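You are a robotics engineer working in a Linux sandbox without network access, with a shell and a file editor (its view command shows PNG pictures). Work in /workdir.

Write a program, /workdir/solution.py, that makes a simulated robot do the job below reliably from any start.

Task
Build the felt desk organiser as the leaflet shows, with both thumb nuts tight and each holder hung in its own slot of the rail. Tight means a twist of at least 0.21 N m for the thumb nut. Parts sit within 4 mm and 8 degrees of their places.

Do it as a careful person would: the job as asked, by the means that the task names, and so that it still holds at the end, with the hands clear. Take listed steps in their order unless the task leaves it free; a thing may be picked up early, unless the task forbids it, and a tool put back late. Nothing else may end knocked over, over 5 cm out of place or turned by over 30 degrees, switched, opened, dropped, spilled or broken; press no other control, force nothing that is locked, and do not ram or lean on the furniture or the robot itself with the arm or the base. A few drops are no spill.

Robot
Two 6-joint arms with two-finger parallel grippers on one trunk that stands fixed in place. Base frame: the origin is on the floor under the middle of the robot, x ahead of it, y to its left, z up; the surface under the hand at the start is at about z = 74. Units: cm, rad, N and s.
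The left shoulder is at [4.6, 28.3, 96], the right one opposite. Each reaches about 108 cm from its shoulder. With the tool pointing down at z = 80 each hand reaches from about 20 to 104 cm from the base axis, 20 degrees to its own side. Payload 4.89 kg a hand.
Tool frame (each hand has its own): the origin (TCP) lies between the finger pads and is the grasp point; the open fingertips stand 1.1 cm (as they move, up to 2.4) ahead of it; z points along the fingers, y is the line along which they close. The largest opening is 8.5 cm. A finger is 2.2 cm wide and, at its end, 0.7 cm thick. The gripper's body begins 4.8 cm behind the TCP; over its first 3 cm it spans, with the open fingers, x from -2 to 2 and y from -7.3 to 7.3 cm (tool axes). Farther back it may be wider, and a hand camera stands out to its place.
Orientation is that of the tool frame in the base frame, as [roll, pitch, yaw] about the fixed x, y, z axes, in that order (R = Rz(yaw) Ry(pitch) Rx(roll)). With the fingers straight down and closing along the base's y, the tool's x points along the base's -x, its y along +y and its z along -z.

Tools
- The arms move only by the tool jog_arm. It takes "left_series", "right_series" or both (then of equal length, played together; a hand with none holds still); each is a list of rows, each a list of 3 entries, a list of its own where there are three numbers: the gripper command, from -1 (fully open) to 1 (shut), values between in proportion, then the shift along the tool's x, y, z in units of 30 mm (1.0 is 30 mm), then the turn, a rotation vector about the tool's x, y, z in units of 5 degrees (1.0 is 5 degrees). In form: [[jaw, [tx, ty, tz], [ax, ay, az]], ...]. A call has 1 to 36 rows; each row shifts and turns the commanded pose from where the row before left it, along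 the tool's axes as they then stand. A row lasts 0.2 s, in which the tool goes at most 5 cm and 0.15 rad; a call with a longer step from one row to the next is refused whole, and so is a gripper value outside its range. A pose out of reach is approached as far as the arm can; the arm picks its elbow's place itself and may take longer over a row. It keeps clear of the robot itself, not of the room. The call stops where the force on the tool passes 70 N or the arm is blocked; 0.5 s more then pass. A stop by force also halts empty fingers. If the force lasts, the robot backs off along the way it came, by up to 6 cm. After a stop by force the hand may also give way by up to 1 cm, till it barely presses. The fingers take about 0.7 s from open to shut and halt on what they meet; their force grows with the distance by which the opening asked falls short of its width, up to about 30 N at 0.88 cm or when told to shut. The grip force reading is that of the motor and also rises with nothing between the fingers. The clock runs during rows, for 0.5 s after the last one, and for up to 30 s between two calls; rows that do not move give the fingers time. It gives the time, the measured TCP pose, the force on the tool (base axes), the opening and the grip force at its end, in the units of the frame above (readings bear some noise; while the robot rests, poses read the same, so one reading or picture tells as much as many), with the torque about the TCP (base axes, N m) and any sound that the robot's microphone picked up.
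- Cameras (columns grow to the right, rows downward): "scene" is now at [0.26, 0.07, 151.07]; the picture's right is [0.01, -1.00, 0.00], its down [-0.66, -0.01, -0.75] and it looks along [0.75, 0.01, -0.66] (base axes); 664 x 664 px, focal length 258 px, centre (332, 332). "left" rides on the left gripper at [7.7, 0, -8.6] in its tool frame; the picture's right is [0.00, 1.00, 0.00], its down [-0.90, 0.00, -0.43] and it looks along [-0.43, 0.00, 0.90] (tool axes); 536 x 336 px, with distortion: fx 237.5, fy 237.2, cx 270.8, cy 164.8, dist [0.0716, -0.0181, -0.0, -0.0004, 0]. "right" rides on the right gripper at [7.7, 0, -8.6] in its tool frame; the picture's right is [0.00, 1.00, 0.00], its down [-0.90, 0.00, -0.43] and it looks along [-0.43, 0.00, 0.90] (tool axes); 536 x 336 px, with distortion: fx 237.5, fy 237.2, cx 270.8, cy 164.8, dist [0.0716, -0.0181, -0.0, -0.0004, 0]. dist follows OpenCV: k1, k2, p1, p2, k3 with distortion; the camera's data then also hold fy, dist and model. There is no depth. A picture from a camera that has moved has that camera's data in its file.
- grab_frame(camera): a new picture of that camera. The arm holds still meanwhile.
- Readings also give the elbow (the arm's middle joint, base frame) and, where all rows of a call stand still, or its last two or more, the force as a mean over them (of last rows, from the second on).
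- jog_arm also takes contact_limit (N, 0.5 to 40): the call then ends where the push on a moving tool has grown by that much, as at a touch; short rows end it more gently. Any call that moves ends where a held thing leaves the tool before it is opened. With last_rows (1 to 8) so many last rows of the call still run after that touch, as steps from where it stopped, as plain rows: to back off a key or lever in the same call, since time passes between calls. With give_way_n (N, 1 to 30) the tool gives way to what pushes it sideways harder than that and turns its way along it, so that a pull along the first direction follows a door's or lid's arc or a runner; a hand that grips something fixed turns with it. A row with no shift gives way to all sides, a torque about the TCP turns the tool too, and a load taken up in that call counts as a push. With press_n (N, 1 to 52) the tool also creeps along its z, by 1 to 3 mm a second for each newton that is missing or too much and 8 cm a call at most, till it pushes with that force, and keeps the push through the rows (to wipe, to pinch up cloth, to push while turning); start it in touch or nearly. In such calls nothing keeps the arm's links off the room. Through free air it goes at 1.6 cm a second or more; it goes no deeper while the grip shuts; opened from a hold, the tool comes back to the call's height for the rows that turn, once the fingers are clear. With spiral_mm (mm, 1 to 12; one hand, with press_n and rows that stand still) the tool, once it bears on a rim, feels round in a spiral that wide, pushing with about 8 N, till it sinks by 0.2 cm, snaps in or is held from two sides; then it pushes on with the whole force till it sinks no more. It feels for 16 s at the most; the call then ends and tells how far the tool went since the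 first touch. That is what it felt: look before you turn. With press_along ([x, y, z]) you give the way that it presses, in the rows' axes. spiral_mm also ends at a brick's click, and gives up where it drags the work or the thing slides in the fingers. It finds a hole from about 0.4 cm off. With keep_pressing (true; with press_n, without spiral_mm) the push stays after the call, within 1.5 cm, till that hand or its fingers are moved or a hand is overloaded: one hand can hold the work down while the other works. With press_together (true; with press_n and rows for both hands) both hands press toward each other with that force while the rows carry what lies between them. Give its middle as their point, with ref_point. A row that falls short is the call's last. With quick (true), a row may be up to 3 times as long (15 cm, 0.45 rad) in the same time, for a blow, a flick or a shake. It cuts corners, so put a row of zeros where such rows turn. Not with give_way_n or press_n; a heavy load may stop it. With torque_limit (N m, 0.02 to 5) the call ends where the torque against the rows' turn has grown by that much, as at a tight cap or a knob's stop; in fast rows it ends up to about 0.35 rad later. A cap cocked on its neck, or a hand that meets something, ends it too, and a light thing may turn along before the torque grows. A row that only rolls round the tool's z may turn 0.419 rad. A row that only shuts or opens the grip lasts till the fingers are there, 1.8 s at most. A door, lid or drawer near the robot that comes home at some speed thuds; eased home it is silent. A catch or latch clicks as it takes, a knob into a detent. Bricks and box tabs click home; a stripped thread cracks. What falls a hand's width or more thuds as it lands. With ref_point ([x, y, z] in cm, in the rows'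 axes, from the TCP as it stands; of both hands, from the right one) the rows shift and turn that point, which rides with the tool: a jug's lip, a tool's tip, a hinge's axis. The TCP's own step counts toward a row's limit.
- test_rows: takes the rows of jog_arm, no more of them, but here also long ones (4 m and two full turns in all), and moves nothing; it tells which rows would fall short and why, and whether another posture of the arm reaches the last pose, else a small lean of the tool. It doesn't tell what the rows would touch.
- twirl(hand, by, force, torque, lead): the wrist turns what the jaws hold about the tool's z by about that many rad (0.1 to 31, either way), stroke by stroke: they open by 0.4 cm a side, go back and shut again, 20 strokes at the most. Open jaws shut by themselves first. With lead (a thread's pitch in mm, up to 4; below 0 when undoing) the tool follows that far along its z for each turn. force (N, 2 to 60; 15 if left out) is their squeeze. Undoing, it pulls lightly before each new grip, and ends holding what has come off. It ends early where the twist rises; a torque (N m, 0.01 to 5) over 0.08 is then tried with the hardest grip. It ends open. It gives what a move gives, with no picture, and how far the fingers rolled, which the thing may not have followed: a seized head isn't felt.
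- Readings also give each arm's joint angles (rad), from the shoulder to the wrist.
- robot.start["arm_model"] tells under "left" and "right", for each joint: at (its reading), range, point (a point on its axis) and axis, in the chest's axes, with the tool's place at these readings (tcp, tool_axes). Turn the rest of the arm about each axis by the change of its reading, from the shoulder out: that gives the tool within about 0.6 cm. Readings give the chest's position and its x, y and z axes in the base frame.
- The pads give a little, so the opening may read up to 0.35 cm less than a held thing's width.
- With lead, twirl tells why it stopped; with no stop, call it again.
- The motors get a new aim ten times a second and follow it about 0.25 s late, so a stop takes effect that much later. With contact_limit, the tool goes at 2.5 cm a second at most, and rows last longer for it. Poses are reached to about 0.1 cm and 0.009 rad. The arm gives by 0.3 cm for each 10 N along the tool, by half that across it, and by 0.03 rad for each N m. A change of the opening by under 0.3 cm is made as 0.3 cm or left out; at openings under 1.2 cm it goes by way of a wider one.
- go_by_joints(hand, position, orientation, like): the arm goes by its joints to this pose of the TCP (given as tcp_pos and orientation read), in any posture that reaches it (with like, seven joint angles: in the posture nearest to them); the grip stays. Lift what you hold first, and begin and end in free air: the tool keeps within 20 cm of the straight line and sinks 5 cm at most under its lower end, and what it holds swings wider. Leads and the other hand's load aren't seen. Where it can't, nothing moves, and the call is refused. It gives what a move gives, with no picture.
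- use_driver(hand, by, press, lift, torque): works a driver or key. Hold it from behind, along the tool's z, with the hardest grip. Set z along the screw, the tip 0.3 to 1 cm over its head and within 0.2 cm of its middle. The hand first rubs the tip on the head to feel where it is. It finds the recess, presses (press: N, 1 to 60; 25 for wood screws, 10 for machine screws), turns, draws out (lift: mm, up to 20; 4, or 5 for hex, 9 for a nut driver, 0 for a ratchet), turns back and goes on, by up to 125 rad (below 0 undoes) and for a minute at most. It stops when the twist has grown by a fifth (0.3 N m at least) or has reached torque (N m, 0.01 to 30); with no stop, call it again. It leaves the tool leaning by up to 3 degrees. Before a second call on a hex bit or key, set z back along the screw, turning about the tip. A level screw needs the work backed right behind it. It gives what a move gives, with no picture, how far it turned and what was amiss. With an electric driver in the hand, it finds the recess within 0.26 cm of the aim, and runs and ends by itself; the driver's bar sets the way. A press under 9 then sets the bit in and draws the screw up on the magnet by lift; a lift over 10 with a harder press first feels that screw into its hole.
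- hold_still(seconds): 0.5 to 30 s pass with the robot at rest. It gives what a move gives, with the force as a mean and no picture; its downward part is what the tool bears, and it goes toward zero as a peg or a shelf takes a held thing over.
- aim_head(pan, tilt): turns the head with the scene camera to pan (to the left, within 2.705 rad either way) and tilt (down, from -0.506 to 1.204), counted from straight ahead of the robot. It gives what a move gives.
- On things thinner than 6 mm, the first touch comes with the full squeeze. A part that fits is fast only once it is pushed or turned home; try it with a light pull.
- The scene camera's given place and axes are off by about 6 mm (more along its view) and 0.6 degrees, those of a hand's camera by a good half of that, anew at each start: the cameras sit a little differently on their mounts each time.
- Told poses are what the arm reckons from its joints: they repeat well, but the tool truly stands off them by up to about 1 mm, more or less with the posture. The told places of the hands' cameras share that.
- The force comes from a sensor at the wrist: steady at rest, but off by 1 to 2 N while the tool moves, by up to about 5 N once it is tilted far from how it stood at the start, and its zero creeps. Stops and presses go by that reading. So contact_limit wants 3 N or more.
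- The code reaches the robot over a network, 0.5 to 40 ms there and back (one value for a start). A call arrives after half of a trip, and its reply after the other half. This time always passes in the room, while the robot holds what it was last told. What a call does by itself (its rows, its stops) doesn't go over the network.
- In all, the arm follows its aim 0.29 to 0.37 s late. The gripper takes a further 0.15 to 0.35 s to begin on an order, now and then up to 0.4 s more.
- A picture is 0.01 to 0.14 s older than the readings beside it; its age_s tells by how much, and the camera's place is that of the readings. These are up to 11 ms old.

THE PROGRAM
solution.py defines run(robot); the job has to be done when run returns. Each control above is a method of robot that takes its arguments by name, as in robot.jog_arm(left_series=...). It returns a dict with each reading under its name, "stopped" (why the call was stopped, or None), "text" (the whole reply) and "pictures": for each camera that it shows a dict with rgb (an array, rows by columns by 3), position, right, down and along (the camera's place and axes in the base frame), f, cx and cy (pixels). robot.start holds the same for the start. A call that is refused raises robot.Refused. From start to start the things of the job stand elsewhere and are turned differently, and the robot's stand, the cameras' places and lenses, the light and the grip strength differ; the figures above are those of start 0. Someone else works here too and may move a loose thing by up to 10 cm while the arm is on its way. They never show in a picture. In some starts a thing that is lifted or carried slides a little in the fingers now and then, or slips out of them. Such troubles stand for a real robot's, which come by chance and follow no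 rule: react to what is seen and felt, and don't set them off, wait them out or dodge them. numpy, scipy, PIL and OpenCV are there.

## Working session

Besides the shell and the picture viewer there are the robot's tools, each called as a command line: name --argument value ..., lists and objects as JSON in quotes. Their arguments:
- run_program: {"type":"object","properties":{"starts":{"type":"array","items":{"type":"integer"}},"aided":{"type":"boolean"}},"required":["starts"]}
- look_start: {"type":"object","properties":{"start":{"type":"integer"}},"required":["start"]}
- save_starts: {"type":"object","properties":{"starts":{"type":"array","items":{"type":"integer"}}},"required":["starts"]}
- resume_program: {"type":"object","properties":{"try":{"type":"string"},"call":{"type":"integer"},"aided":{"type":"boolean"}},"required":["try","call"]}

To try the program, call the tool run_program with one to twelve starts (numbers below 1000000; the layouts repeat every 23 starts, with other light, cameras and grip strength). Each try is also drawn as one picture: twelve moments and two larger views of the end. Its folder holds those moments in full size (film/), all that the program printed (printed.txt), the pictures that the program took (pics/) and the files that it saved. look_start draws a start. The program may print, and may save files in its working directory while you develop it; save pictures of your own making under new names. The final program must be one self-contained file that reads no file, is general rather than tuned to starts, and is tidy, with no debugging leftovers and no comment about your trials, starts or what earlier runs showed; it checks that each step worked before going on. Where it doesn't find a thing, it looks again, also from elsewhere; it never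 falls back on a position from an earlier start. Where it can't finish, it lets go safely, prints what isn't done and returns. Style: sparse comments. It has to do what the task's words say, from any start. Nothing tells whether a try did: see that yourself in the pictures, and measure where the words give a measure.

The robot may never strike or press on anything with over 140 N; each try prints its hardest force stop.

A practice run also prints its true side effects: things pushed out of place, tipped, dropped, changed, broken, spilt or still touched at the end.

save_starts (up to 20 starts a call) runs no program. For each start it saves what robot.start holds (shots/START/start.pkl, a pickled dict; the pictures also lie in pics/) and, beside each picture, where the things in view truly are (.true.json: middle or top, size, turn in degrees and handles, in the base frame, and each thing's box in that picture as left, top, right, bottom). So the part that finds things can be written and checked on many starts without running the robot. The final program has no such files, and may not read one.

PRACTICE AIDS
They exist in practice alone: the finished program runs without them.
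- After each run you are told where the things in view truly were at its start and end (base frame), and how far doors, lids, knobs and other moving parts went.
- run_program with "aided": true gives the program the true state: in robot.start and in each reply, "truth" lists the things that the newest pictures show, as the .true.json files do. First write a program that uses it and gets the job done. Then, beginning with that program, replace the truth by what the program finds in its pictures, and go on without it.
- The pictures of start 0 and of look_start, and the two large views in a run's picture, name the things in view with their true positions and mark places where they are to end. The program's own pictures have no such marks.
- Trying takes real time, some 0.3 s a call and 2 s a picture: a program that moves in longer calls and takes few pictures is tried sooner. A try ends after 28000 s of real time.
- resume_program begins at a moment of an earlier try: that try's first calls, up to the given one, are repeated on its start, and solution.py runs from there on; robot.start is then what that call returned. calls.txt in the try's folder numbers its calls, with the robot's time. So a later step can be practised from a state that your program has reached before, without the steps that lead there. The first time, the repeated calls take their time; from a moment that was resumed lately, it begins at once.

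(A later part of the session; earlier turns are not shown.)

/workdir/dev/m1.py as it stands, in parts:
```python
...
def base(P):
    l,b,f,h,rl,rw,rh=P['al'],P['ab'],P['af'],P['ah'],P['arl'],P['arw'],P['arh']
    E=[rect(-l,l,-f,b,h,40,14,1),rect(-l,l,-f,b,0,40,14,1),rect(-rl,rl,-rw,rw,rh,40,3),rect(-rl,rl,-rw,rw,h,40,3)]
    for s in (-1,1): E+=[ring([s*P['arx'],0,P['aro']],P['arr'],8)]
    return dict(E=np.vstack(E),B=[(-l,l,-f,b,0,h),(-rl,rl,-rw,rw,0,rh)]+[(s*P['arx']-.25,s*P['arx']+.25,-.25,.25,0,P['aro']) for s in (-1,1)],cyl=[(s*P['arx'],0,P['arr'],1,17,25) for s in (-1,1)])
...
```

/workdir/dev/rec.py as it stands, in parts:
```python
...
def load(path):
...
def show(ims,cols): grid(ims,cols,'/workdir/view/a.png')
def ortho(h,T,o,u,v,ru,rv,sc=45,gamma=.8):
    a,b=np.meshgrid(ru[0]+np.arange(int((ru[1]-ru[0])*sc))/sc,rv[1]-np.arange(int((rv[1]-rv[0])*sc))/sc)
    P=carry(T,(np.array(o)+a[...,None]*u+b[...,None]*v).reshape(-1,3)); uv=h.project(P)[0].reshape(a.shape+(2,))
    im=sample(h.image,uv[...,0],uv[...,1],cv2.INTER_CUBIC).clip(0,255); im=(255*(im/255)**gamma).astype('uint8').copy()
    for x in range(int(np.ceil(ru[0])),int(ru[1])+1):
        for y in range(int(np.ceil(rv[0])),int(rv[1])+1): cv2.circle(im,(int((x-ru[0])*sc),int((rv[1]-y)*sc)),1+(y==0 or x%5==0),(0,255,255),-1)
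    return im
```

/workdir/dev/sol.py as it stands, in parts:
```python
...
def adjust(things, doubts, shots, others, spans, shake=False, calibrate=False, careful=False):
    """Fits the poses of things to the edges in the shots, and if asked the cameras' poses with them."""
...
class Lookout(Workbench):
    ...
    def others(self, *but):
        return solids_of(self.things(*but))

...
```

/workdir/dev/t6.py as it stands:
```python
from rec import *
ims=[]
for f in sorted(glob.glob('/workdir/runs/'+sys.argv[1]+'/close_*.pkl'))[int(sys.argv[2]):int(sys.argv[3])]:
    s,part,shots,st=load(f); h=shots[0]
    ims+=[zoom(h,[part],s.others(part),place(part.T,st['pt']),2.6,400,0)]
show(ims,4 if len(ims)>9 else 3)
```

```bash
cd /workdir; grep -E '^#' runs/017_start0/log.txt | cut -c1-200 | sed 's/np.float64//; s/hand would fall short//; s/(1 is at the shoulder)//' | cut -d';' -f1 | awk '{k=$2" "$3" "$NF; if(k!=p)print; p=k}' | head -40; cd dev; python t6.py 017_start0 0 16
```

```text
# 180 EXTRA {"left joints allow a turn about the tool's z of": [2.618, -3.316]}
# 180 TEST right : row ..20 (row 11: the arm would meet the robot's body
# 181 EXTRA {"right joints allow a turn about the tool's z of": [3.316, -2.618]}
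# 182 EXTRA {"right joints allow a turn about the tool's z of": [0.698, -5.236]}
# 183 pen cup (0, 0.6, (6.5)) 0 14 8.5
# 183 TEST right : row ..35 (row 8: the arm would meet the robot's body
# 184 EXTRA {"right joints allow a turn about the tool's z of": [3.316, -2.618]}
# 185 EXTRA {"right joints allow a turn about the tool's z of": [4.712, -1.222]}
# 186 pen cup (0, 0.6, (6.5)) 180 14 8.5
# 187 EXTRA {"right joints allow a turn about the tool's z of": [1.396, -4.538]}
# 188 EXTRA {"right joints allow a turn about the tool's z of": [1.396, -4.538]}
# 189 pen cup (0, 0.6, (6.5)) 0 85 8.5
# 190 EXTRA {"right joints allow a turn about the tool's z of": [3.316, -2.618]}
# 191 EXTRA {"left joints allow a turn about the tool's z of": [2.618, -3.316]}
# 192 EXTRA {"left joints allow a turn about the tool's z of": [5.061, -1.047]}
# 193 clip dish (0, 0.6, (2.2)) -90 14 9.0
# 194 EXTRA {"left joints allow a turn about the tool's z of": [2.967, -2.967]}
# 195 clip dish (0, 0.6, (2.2)) 180 14 9.0
# 196 EXTRA {"left joints allow a turn about the tool's z of": [2.618, -3.316]}
# 197 EXTRA {"right joints allow a turn about the tool's z of": [5.411, -0.698]}
# 198 clip dish (0, 0.6, (2.2)) 0 85 9.4
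# 199 EXTRA {"right joints allow a turn about the tool's z of": [4.538, -1.396]}
# 200 marker pocket (0, 0.6, (4.5)) -90 14 8.0
# 201 EXTRA {"right joints allow a turn about the tool's z of": [3.316, -2.618]}
# 202 EXTRA {"left joints allow a turn about the tool's z of": [3.491, -2.618]}
# 203 marker pocket (0, 0.6, (4.5)) 180 14 8.0
# 204 EXTRA {"left joints allow a turn about the tool's z of": [0.524, -5.411]}
# 205 EXTRA {"left joints allow a turn about the tool's z of": [0.349, -5.585]}
# 206 marker pocket (0, 0.6, (4.5)) 0 85 8.5
# 207 EXTRA {"left joints allow a turn about the tool's z of": [1.222, -4.712]}
# 208 cable hook (0, 0.6, (4.0)) -90 14 9.0
# 209 EXTRA {"left joints allow a turn about the tool's z of": [3.142, -2.967]}
# 210 cable hook (0, 0.6, (4.0)) 0 14 8.0
# 211 EXTRA {"left joints allow a turn about the tool's z of": [2.618, -3.316]}
# 212 EXTRA {"right joints allow a turn about the tool's z of": [5.411, -0.698]}
# 213 cable hook (0, 0.6, (4.0)) 0 85 9.4
```

View /workdir/view/a.png

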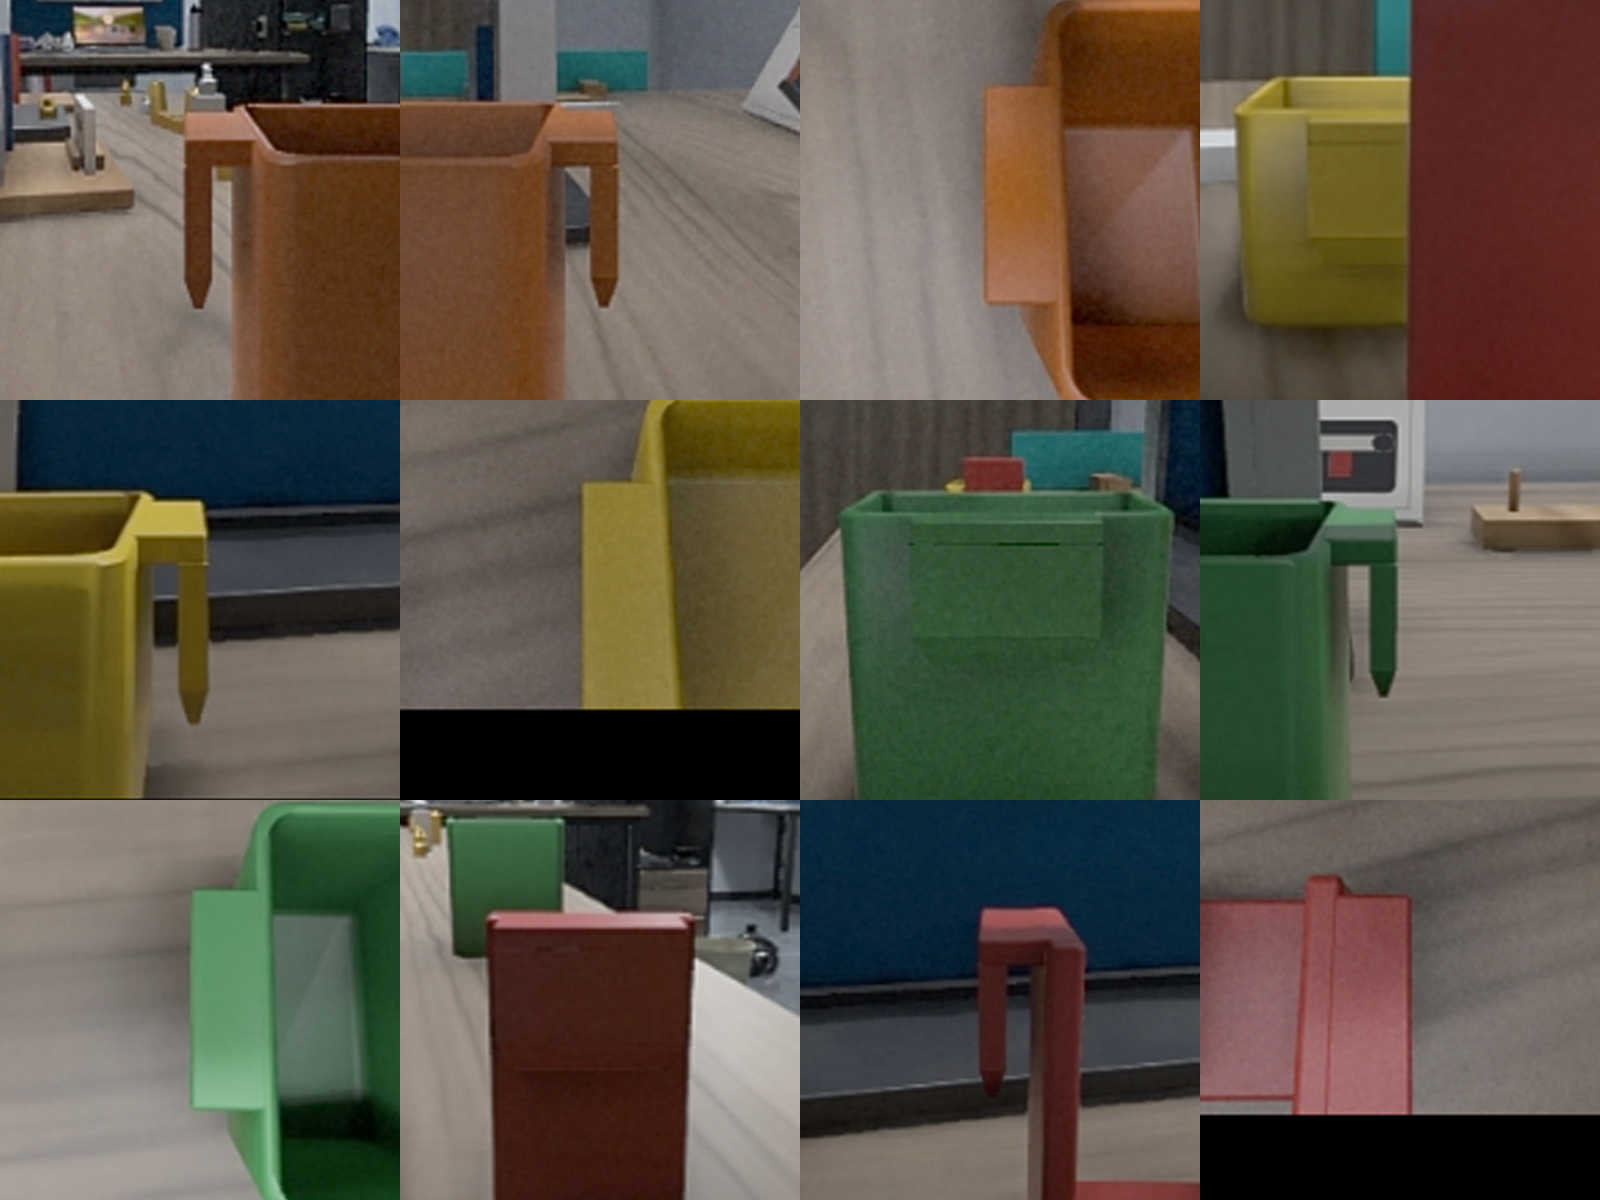

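```bash
cd /workdir/dev; cat > t6.py <<'E'
from rec import *
ims=[]
def fit(f):
    s,part,shots,st=load(f)
    adjust([part],[np.array([.3,.3,.3,.001,.001,.03])],shots,s.others(part,s.base) if part in s.base.mounted else s.others(part),(9,7,5,3,2,2)); return shots[0],part.T
F=sorted(glob.glob('/workdir/runs/017_start0/close_*.pkl')); G=sorted(glob.glob('/workdir/runs/016_start0/close_*.pkl'))
for f,o,u,v,ru,rv in [(F[0],(-1.2,0,7.5),Y,Z,(-1.5,2.5),(-3,1)),(F[7],(1.2,0,5.5),Y,Z,(-1.5,2.5),(-3,1)),(F[6],(0,.74,5.5),X,Z,(-2,2),(-3,1)),(F[10],(-1.2,0,5),Y,Z,(-1.5,2.5),(-3,1)),
   (G[0],(-10,0,2.4),X,Y,(-2,2),(-2.5,1.5)),(G[2],(3,0,2.4),X,Y,(-1.5,2.5),(-2.5,1.5)),(G[7],(0,0,15.3),X,Y,(-1.5,2.5),(-2,2)),(G[6],(1.8,0,15.3),Y,Z,(-2,2),(-3,1)),
   (G[6],(0,0,15.3),Y,Z,(-2,2),(-1,3)),(G[5],(13.4,0,0),Y,Z,(-2.5,1.5),(-.5,3.5)),(F[8],(0,0,5.5),X,Y,(-2,2),(-2,2)),(F[11],(0,0,5),X,Y,(-2,2),(-2,2))]:
    h,T=fit(f); ims.append(ortho(h,T,o,u,v,ru,rv,100))
show(ims,4)
E
python t6.py
```

```text
(no output)
```

View /workdir/view/a.png

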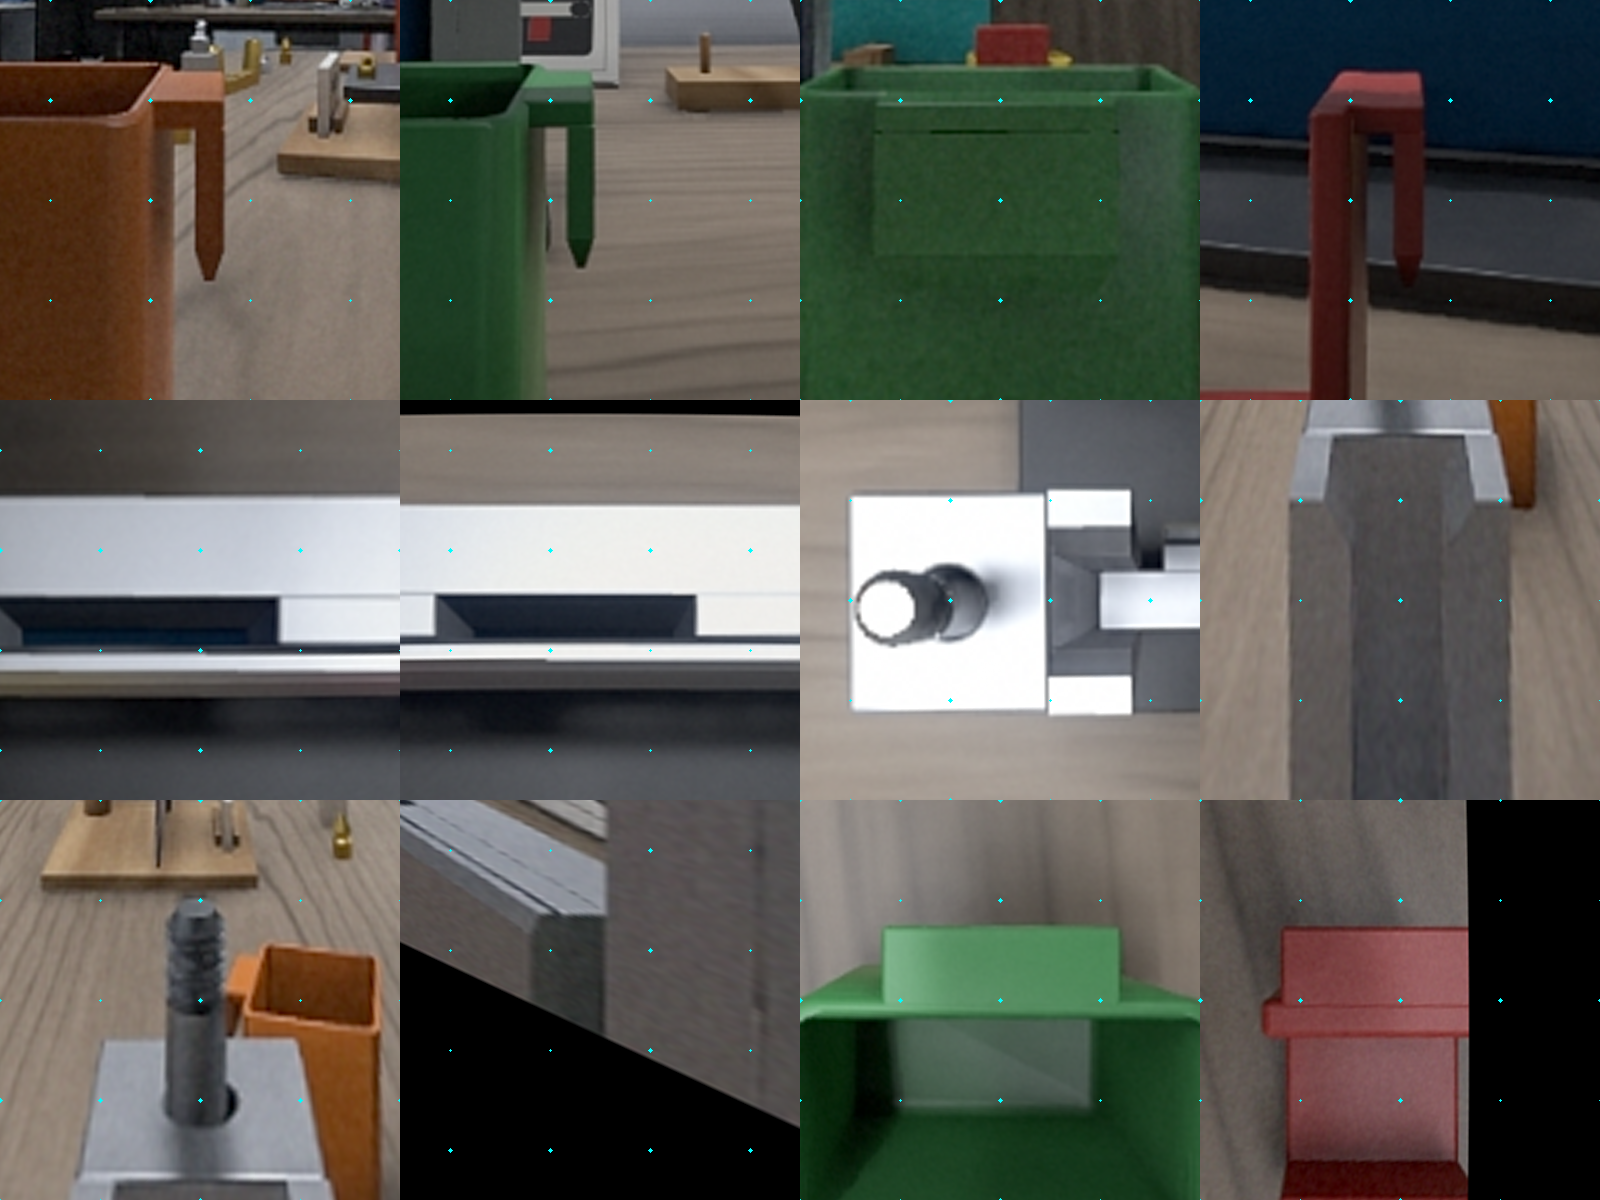

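```bash
cd /workdir; ls; ls dev dev/src tools; wc -l dev/src/*; cat dev/src/a_* dev/src/b_*
```

```text
__pycache__
dev
pics
runs
shots
solution.py
start0
tools
view
dev:
ba.py
build.sh
col.py
data.py
dbg.sh
dv.py
ed.py
expl.py
f1.txt
f2.txt
fake.py
fall.sh
kin.py
lib0.py
m1.py
m2.py
meas.py
rec.py
sol.py
src
st.py
survey_old.py
t2.py
t3.py
t4.py
t5.py
t6.py
tsurvey.py
x_close.py
z_debug.py

dev/src:
a_geometry.py
b_parts.py
c_vision.py
d_motion.py
e_looking.py
f_handling.py
g_building.py

tools:
crop.py
lg.sh
lst.py
mont.py
ov.py
  170 dev/src/a_geometry.py
  265 dev/src/b_parts.py
  460 dev/src/c_vision.py
  230 dev/src/d_motion.py
  216 dev/src/e_looking.py
  255 dev/src/f_handling.py
  292 dev/src/g_building.py
 1888 total
"""Builds the felt desk organiser. Lengths are in cm, poses are 4x4 matrices in the base frame."""
from functools import cached_property, partial
from itertools import islice, product

import cv2
import numpy as np
from numpy.linalg import inv, norm
from scipy.linalg import block_diag
from scipy.spatial import ConvexHull
from scipy.spatial.transform import Rotation

TABLE = 74.0
X, Y, Z = EYE = np.eye(3)
DOWN = np.diag([-1.0, 1.0, -1.0])
RNG = np.random.default_rng(0)


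# Geometry

def rot(vector):
    vector = np.asarray(vector, float)
    return Rotation.from_rotvec(vector.reshape(-1, 3)).as_matrix().reshape(vector.shape + (3,))


def about(axis, degrees):
    return rot(np.radians(degrees)[..., None] * axis)


def rotvec(R):
    return Rotation.from_matrix(R[..., :3, :3].reshape(-1, 3, 3)).as_rotvec().reshape(R.shape[:-2] + (3,))


def pose(p=(0, 0, 0), R=EYE):
    p = np.asarray(p, float)
    T = np.zeros(np.broadcast_shapes(p.shape[:-1], R.shape[:-2]) + (4, 4))
    T[..., :3, :3], T[..., :3, 3], T[..., 3, 3] = R, p, 1
    return T


def carry(T, points):
    return points @ T[..., :3, :3].swapaxes(-1, -2) + T[..., None, :3, 3]


def place(T, point):
    return T[..., :3, :3] @ np.asarray(point, float) + T[..., :3, 3]


def unit(v):
    return v / np.maximum(norm(v, axis=-1, keepdims=True), 1e-9)


def dot(a, b):
    return (a * b).sum(-1)


def nudged(T, step, pivot):
    """T shifted by step[:3] and turned by step[3:] about a point, all in base axes."""
    R = rot(step[..., 3:])
    return pose(pivot + step[..., :3] - (R @ pivot[..., None])[..., 0], R) @ T


def apart(A, B, point=(0, 0, 0)):
    """Distance at a point and angle in degrees between two poses."""
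    return norm(place(A, point) - place(B, point), axis=-1), np.degrees(norm(rotvec(inv(A) @ B), axis=-1))


class Solids:
    """Rounded boxes: poses (..., n, 4, 4) and sizes (..., n, 4), three half lengths and a radius."""

    def __init__(self, T, size):
        self.T, self.size = T, size

    @classmethod
    def boxes(cls, rows):
        rows = np.array([list(r) + [0] * (7 - len(r)) for r in rows], float).reshape(-1, 7)
        low, high, radius = rows[:, 0:6:2], rows[:, 1:6:2], rows[:, 6:]
        return cls(pose((low + high) / 2), np.c_[(high - low) / 2 - radius, radius])

    @classmethod
    def join(cls, groups):
        groups = list(groups)
        batch = np.broadcast_shapes(*(g.T.shape[:-3] for g in groups))
        return cls(np.concatenate([np.broadcast_to(g.T, batch + g.T.shape[-3:]) for g in groups], -3),
                   np.concatenate([np.broadcast_to(g.size, batch + g.size.shape[-2:]) for g in groups], -2))

    def __add__(self, other):
        return Solids.join([self, other])

    def __getitem__(self, which):
        return Solids(self.T[..., which, :, :], self.size[..., which, :])

    def at(self, T):
        return Solids(T[..., None, :, :] @ self.T, self.size)

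    def flat(self):
        return Solids(self.T.reshape(-1, 4, 4), np.broadcast_to(self.size, self.T.shape[:-2] + (4,)).reshape(-1, 4))

    def corners(self):
        signs = np.array(list(product((-1, 1), repeat=3)))
        return carry(self.T, signs * (self.size[..., None, :3] + self.size[..., None, 3:]))

    def lowest(self):
        return (self.T[..., 2, 3] - dot(abs(self.T[..., 2, :3]), self.size[..., :3]) - self.size[..., 3]).min(-1)

    def gap(self, fixed, far=3.0):
        """Clearance to fixed solids for each pose of this batch, by separating axes."""
        own = self.flat()
        turn, half = fixed.T[:, :3, :3], fixed.size[:, :3]
        centre = (own.T[None, :, :3, 3] - fixed.T[:, None, :3, 3]) @ turn
        outside = centre - np.clip(centre, -half[:, None], half[:, None])
        reach = norm(own.size[:, :3], axis=1) + own.size[:, 3] + fixed.size[:, 3:] + far
        j, i = np.nonzero(dot(outside, outside) < reach ** 2)
        sides = own.T[i, :3, :3].swapaxes(1, 2) @ turn[j]
        crossed = np.cross(EYE[None, :, None], sides[:, None]).reshape(-1, 9, 3)
        axes = np.concatenate([np.broadcast_to(EYE, sides.shape), sides, crossed, outside[j, i][:, None]], 1)
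        length = norm(axes, axis=2)
        space = (abs(axes @ centre[j, i][..., None]) - abs(axes) @ half[j][..., None]
                 - abs(axes @ sides.swapaxes(1, 2)) @ own.size[i, :3, None])[..., 0]
        space = np.where(length > 1e-4, space / np.maximum(length, 1e-4), -np.inf).max(1)
        result = np.full(len(own.T), float(far))
        np.minimum.at(result, i, space - own.size[i, 3] - fixed.size[j, 3])
        return result.reshape(self.T.shape[:-2]).min(-1)

    def contain(self, points):
        local = (points - self.T[:, None, :3, 3]) @ self.T[:, :3, :3]
        return (abs(local) < self.size[:, None, :3] + self.size[:, None, 3:]).all(2).any(0)

    def hide(self, points, eye, grow=-0.04):
        """Which points are out of the eye's sight."""
        turn, half = self.T[:, :3, :3], self.size[:, :3] + 0.75 * self.size[:, 3:] + grow
        mid = points.mean(0)
        way = unit(mid - eye)
        along = np.clip((self.T[:, :3, 3] - eye) @ way, 0, norm(mid - eye))
        off = norm(self.T[:, :3, 3] - eye - along[:, None] * way, axis=1)
        near = off < norm(half, axis=1) + norm(points - mid, axis=1).max()
        turn, half, centre = turn[near], half[near][:, None], self.T[near][:, None, :3, 3]
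        start = (eye - centre) @ turn
        ray = (points - eye) @ turn
        ray[abs(ray) < 1e-9] = 1e-9
        middle, spread = -start / ray, abs(half / ray)
        a, b = middle - spread, middle + spread
        enter = np.maximum(np.maximum(a[..., 0], a[..., 1]), a[..., 2])
        leave = np.minimum(np.minimum(b[..., 0], b[..., 1]), b[..., 2])
        return ((leave > np.maximum(enter, 0)) & (enter < 1)).any(0)


def tip_ahead(width):
    return np.sqrt(32.5 - (width / 2 - 0.6) ** 2) - 3.27


def hand_solids(width, spare=0.0):
    """The gripper as it opens from a width by some more, in the tool frame; fingers first, the camera last."""
    w, t, wide = width / 2, tip_ahead(width), min(width + spare, 8.5) / 2
    sides = [(1.1, wide + 0.8, t - 1.0, t), (1.1, wide + 1.4, t - 3.9, t - 1.0), (2.0, wide + 1.7, -4.8, t - 3.8),
             (1.4, wide + 3.1, -4.8, t - 4.4)]
    rows = [(-x, x, *sorted((s * w, s * y)), low, high) for x, y, low, high in sides for s in (-1, 1)]
    links, body = 4.8 + 0.6 * wide, 6.5 + 0.2 * wide
    return Solids.boxes(rows + [(-1.4, 1.4, -links, links, -5.5, t - 5.8), (-2, 2, -body, body, -9.5, -4.8),
                                (-3.8, 3.8, -3.8, 3.8, -16, -7.6, 2.6), (-5.3, -2.5, -2, 2, -12.8, -9.1),
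                                (3, 10.1, -2.4, 2.4, -13.2, -8.5)])


def between(A, B, t):
    t = np.asarray(t, float)[..., None]
    return pose(A[..., :3, 3] * (1 - t) + B[..., :3, 3] * t, A[..., :3, :3] @ rot(rotvec(inv(A) @ B) * t))


def straight(A, B, step=1.0):
    distance, angle = apart(A, B)
    return between(A, B, np.linspace(0, 1, 2 + int(distance / step + angle / 4)))


# Parts. An edge sample is a point, its tangent and, on a cylinder's outline, a signed radius.

ROD, PLATE, RIB, POST_TOP, ROD_TOP = 15.55, 0.8, 1.4, 16.1, 18.0


def line(a, b, radius=0.0):
    a, b = np.array(a, float), np.array(b, float)
    length = norm(b - a)
    n = int(np.ceil(min(length / 0.3, 3 + length / 0.9)))
    points = a + (np.arange(n)[:, None] + 1) / (n + 1) * (b - a)
    return np.vstack([np.c_[points, np.tile([*unit(b - a), r], (n, 1))] for r in {radius, -radius}])


def ring(x, y, z, radius, n=10):
    a = np.arange(n) * 2 * np.pi / n
    c, s, o = np.cos(a), np.sin(a), np.zeros(n)
    return np.c_[x + radius * c, y + radius * s, o + z, -s, c, o, o]


def rim(x0, x1, y0, y1, z, corner=0.0):
    return np.vstack([line((x0 + corner, y, z), (x1 - corner, y, z)) for y in (y0, y1)]
                     + [line((x, y0 + corner, z), (x, y1 - corner, z)) for x in (x0, x1)])


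def block(x0, x1, y0, y1, z0, z1, corner=0.0):
    uprights = [line((x, y, z0), (x, y, z1), corner)
                for x in (x0 + corner, x1 - corner) for y in (y0 + corner, y1 - corner)]
    return np.vstack([rim(x0, x1, y0, y1, z, corner) for z in (z0, z1)] + uprights)


def chain(*points):
    return np.vstack([line(a, b) for a, b in zip(points, points[1:])])


class Shape:
    """A kind of part. A grip is (closing axis, its two faces, where the pads may bear, where to aim them)."""

    def __init__(self, colour, boxes, edges, grips=(), twins=(), middle=None):
        self.colour, self.grips = colour, grips
        self.solids = Solids.boxes(boxes)
        self.edges = np.vstack(edges)
        self.corners = self.solids.corners().reshape(-1, 3)
        half, centres = self.solids.size[:, :3] + self.solids.size[:, 3:], self.solids.T[:, :3, 3]
        self.weight_at = np.average(centres, 0, half.prod(1))
        box = RNG.choice(len(half), 80, p=half.prod(1) / half.prod(1).sum())
        self.filling = centres[box] + half[box] * RNG.uniform(-1, 1, (80, 3))
        self.middle = (self.corners.min(0) + self.corners.max(0)) / 2 if middle is None else np.array(middle)
        self.radius = norm(self.corners - self.middle, axis=1).max()
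        self.twins = self.turned([EYE, *twins])
        self.rests = self.resting_poses()

    @cached_property
    def grasps(self):
        return grasps_of(self)

    def turned(self, rotations):
        R = np.array(rotations)
        return pose(self.middle - R @ self.middle, R)

    def resting_poses(self):
        """The ways it can lie on a level top, the upright one first."""
        hull = ConvexHull(self.corners)
        planes = np.unique(hull.equations.round(3), axis=0)
        rests = []
        for plane in sorted(planes, key=lambda p: p[2]):
            up = -unit(plane[:3])
            if any((self.twins[:, :3, :3] @ T[2, :3] @ up).max() > 0.999 for T in rests):
                continue
            T = pose(R=Rotation.align_vectors([Z], [up])[0].as_matrix())
            points = carry(T, self.corners)
            T[:3, 3] = -np.r_[place(T, self.middle)[:2], points[:, 2].min()]
            points, weight = carry(T, self.corners), place(T, self.weight_at)
            foot = ConvexHull(points[points[:, 2] < 0.03, :2]).equations
            if -(foot @ np.r_[weight[:2], 1]).max() > 0.06 * weight[2]:
                rests.append(T)
        return np.array(rests)


class Grasps:
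    """Ways to hold a shape: tool poses in its frame, with their widths and how poor they are."""

    def __init__(self, groups):
        self.T, self.width, self.poor = map(np.concatenate, zip(*groups))

    def hands(self, which, spare):
        widths, index = np.unique(self.width[which], return_inverse=True)
        hands = [hand_solids(w, spare) for w in widths]
        return Solids(np.array([h.T for h in hands])[index], np.array([h.size for h in hands])[index])


def grasps_of(shape):
    found = []
    pad = np.mgrid[-1:1.01:0.125, -3.4:0:0.125].reshape(2, -1).T
    for axis, (low, high), patches, aims in shape.grips:
        width, plane = high - low, np.delete(EYE, axis, 0)
        tips, ways, poor = [], [], []
        for aim, angle in product(aims, np.radians(np.arange(0, 360, 15))):
            way = np.array([np.cos(angle), np.sin(angle)])
            ahead = np.sign(way) * (np.arange(2) == abs(way).argmax())
            deepest = ((shape.corners @ plane.T - aim) @ ahead).max() - 0.2 - 1.1 * abs(way).min()
            for depth in np.unique(np.minimum((-0.2, 0.5, 1.2), deepest / abs(way).max())):
                tip = aim + depth * way
                a, b = (tip + pad @ [[-way[1], way[0]], way]).T
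                on = np.any([(a > p[0]) & (a < p[1]) & (b > p[2]) & (b < p[3]) for p in patches], 0)
                if on.sum() / 64 > 0.7:
                    lever = norm(np.array([a[on].mean(), b[on].mean()]) - plane @ shape.weight_at)
                    tips.append(tip @ plane + EYE[axis] * (low + high) / 2)
                    ways.append(way @ plane)
                    poor.append(0.35 / np.sqrt(a[on].var() + b[on].var()) + 64 / on.sum() + 0.15 * lever)
        tips, ways, poor = np.array(tips), np.array(ways), np.array(poor)
        for closing in (EYE[axis], -EYE[axis]):
            R = np.stack([np.cross(closing, ways), closing + 0 * ways, ways], 2)
            T = pose(tips - ways * tip_ahead(width), R)
            ok = hand_solids(width + 0.2).at(T).gap(shape.solids) > 0.05
            turns = shape.twins[:12:2] if shape is NUT else shape.twins[:1]
            found += [(turn @ T[ok], np.full(ok.sum(), width), poor[ok]) for turn in turns]
    return Grasps(found)


HALF_TURNS = [about(axis, 180) for axis in EYE]


def base_shape():
    plate, rib = (-17.25, 17.25, -6.83, 3.15, 0, PLATE), (-14.5, 14.5, -0.43, 0.43, PLATE, RIB)
    rods = [(x - 0.3, x + 0.3, -0.3, 0.3, PLATE - 0.3, ROD_TOP, 0.3) for x in (-ROD, ROD)]
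    edges = [block(*plate, 1.0), block(*rib)] + [line((x, 0, PLATE + 0.3), (x, 0, 17), 0.29) for x in (-ROD, ROD)]
    return Shape("dark", [plate, rib] + rods, edges, middle=(0, -1.84, 0.4))


def post_shape():
    h = POST_TOP - PLATE
    edges = [ring(0, 0, h, 0.35), ring(0, 0, 0, 0.55)]
    for z, w in ((0, 0.5), (h, 0.73)):
        corners = [(1, w), (1.8, w), (1.8, 1.1), (-1, 1.1), (-1, -1.1), (1.8, -1.1), (1.8, -w), (1, -w), (1, w)]
        edges.append(chain(*[(x, y, z) for x, y in corners]))
    for s in (-1, 1):
        edges += [line((x, s * 1.1, 0), (x, s * 1.1, h)) for x in (-1, 1.8)]
        edges += [chain((x, s * 0.5, 0), (x, s * 0.5, h - 0.8), (x, s * 0.73, h)) for x in (1.0, 1.8)]
    heights = (13.5, 11.5, 8.5)
    grips = [(1, (-1.1, 1.1), [(-1, 1.8, 0, h)], [(0.3, z) for z in heights]),
             (0, (-1.0, 1.8), [(-1.1, 1.1, 0, h)], [(0, z) for z in heights])]
    return Shape("metal", [(-1, 1, -1.1, 1.1, 0, h), (1, 1.8, 0.55, 1.1, 0, h), (1, 1.8, -1.1, -0.55, 0, h)],
                 edges, grips)


ALONG = (0, -3, 3, -7, 7)


def panel_shape(colour, h):
    box = (-14.4, 14.4, -0.45, 0.45, 0, h)
    grips = [(1, (-0.45, 0.45), [(-14.4, 14.4, 0, h)], list(product(ALONG, (1.8, h - 1.8)))),
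             (2, (0, h), [(-14.4, 14.4, -0.45, 0.45)], list(product(ALONG, [0])))]
    return Shape(colour, [box], [block(*box)], grips, HALF_TURNS)


def bar_shape():
    box = (-16.7, 16.7, -1.1, 1.1, 0, 1)
    holes = [ring(x, 0, z, 0.37) for x in (-ROD, ROD) for z in (-0.001, 1.001)]
    grips = [(1, (-1.1, 1.1), [(-16.7, 16.7, 0, 1)], list(product(ALONG, [0.5]))),
             (2, (0, 1), [(-16.7, 16.7, -1.1, 1.1)], list(product(ALONG, [0])))]
    return Shape("white", [box], [block(*box)] + holes, grips, HALF_TURNS)


SLOTS = {"pen cup": -9.9, "clip dish": -3.3, "marker pocket": 3.3, "cable hook": 9.9}


def rail_shape():
    edges = [line((-14.2, 0.45, 0), (14.2, 0.45, 0)), line((-14.2, -0.45, 0), (14.2, -0.45, 0)),
             line((-13.4, -1.2, 0.5), (13.4, -1.2, 0.5)), line((-13.4, -1.2, 2.4), (13.4, -1.2, 2.4)),
             line((-14.4, 0.45, 2.4), (14.4, 0.45, 2.4))]
    for s in (-1, 1):
        corners = [(s * 14.4, 0.45), (s * 14.4, -0.45), (s * 13.4, -0.45), (s * 13.4, -1.2)]
        edges += [chain(*[(x, y, 2.4) for x, y in corners])] + [line((x, y, 0.35), (x, y, 2.4)) for x, y in corners]
    edges += [rim(x - 1.5, x + 1.5, -0.95, -0.45, z) for x in SLOTS.values() for z in (0.35, 2.4)]
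    grips = [(1, (-1.2, 0.45), [(-13.4, 13.4, 0.5, 2.4)], list(product(ALONG, [1.3]))),
             (2, (0, 2.4), [(-14.4, 14.4, -0.45, 0.45)], list(product(ALONG, [0])))]
    return Shape("metal", [(-14.4, 14.4, -0.45, 0.45, 0, 2.4), (-13.4, 13.4, -1.2, -0.45, 0.35, 2.4)], edges, grips)


def nut_shape():
    edges = [ring(0, 0, 1.6, 1.35, 24), ring(0, 0, 0.5, 1.37, 24), ring(0, 0, 0, 0.8, 12), ring(0, 0, -0.001, 0.38, 8),
             line((0, 0, 0.5), (0, 0, 1.6), 1.38), line((0, 0, 0), (0, 0, 0.5), 0.8)]
    shape = Shape("dark", [(-1.4, 1.4, -1.4, 1.4, 0.5, 1.6, 0.55), (-0.8, 0.8, -0.8, 0.8, 0, 0.8, 0.4)], edges,
                  [(1, (-1.4, 1.4), [(-0.8, 0.8, 0.5, 1.6)], [(0, 0.95)])], about(Z, np.arange(15, 360, 15)))
    shape.rests = pose([(0, 0, 0), (0, 0, 1.6), (-1.05, 0, 1.38)], about(Y, np.array([0, 180, 90])))
    return shape


def hanger(h):
    """The bridge and tongue on a holder's back."""
    boxes = [(-1.2, 1.2, 0, 0.74, h - 0.3, h), (-1.2, 1.2, 0.43, 0.74, h - 1.55, h)]
    return boxes, [block(*boxes[1])] + [line((x, 0, h), (x, 0.43, h)) for x in (-1.2, 1.2)]


def holder_shape(colour, d, h):
    boxes, edges = hanger(h)
    boxes += [(-2.05, 2.05, -0.2, 0, 0, h), (-2.05, 2.05, -d, 0.2 - d, 0, h), (-2.2, 2.2, 0.1 - d, -0.1, 0, 0.2),
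              (-2.3, -2.1, 0.25 - d, -0.25, 0, h), (2.1, 2.3, 0.25 - d, -0.25, 0, h)]
    outer = block(-2.29, 2.29, -d, 0, 0, h, 0.4)
    edges += [outer[(outer[:, 1] < -0.01) | (outer[:, 2] < h - 0.01) | (abs(outer[:, 0]) > 1.2)],
              rim(-2.1, 2.1, 0.19 - d, -0.19, h, 0.3)]
    aims = [(y, z) for y in (-d / 2, -2.1) for z in (h - 1.5, h / 2, 1.3)]
    grips = [(0, (-2.3, 2.3), [(0.3 - d, -0.3, 0, h)], aims),
             (1, (-d, 0), [(-2, 2, 0, h - 1.6)], [(x, z) for x in (-1, 0, 1) for z in (0.8, h / 2 - 0.6)]),
             (1, (-d, 0.74), [(-1.2, 1.2, h - 1.55, h)], [(0, h - 1.2)])]
    return Shape(colour, boxes, edges, grips, middle=(0, -d / 2, h / 2))


def hook_shape():
    w, d, t, h = 1.39, 3.33, 0.37, 5.0
    boxes, edges = hanger(h)
    walls = [(-t, 0, 0, h), (-d, 0, 0, 0.55), (-d, t - d, 0, 2.3)]
    profile = [(0, 0), (0, h), (-t, h), (-t, 0.55), (t - d, 0.55), (t - d, 2.3), (-d, 2.3), (-d, 0), (0, 0)]
    edges += [chain(*[(x, y, z) for y, z in profile]) for x in (-w, w)]
    edges += [line((-w, y, z), (w, y, z)) for y, z in profile[2:]]
    grips = [(0, (-w, w), walls, [(-2.4, 0.7), (-1.7, 1.0), (-0.9, 0.8), (-0.2, 2.5)]),
             (1, (-d, 0), [(-w, w, 0, 2.3)], [(0, 1.2)])]
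    return Shape("red", boxes + [(-w, w, *wall) for wall in walls], edges, grips, middle=(0, -d / 2, h / 2))


def fixture_shape(boxes, colour="wood"):
    return Shape(colour, boxes, [block(*box) for box in boxes])


POST, NUT = post_shape(), nut_shape()
SHAPES = {"base": base_shape(), "wide panel": panel_shape("blue", 7.2), "narrow panel": panel_shape("teal", 5.0),
          "top bar": bar_shape(), "rail": rail_shape(), "first post": POST, "second post": POST,
          "pen cup": holder_shape("orange", 4.15, 7.5), "clip dish": holder_shape("yellow", 3.95, 3.2),
          "marker pocket": holder_shape("green", 2.78, 5.5), "cable hook": hook_shape(),
          "first nut": NUT, "second nut": NUT}
LEAFLET = fixture_shape([(-21.5, 21.5, -0.3, 9, 0, 30)], "white")
PEG_HOLDER = fixture_shape([(-5.5, 5.5, -3, 3, 0, 1.8)] + [(x - .3, x + .3, -.3, .3, 1.8, 4.1) for x in (-3.25, 3.25)])
SLOTTED_HOLDER = fixture_shape([(x - 1.5, x + 1.5, -6.4, 6.2, 0, 2.2) for x in (-6, 6)])


class Thing:
    """A part or fixture with its believed pose. Parts that are mounted on it move with it."""

    def __init__(self, name, shape, T=None):
        self.name, self.shape, self.T, self.lost = name, shape, T, T is None
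        self.mounted, self.shots = [], []

    def move(self, T):
        for part in self.mounted:
            part.T = T @ inv(self.T) @ part.T
        self.T = T

    def solids(self):
        return Solids.join(t.shape.solids.at(t.T) for t in [self] + self.mounted)

    def edges(self):
        return np.vstack([np.c_[carry(t.T, t.shape.edges[:, :3]), t.shape.edges[:, 3:6] @ t.T[:3, :3].T,
                                t.shape.edges[:, 6]] for t in [self] + self.mounted])

    def centre(self):
        return place(self.T, self.shape.middle)

    def lowest(self):
        return self.shape.solids.at(self.T).lowest()


def solids_of(things):
    return Solids.join([Solids.boxes([])] + [t.solids() for t in things])
```

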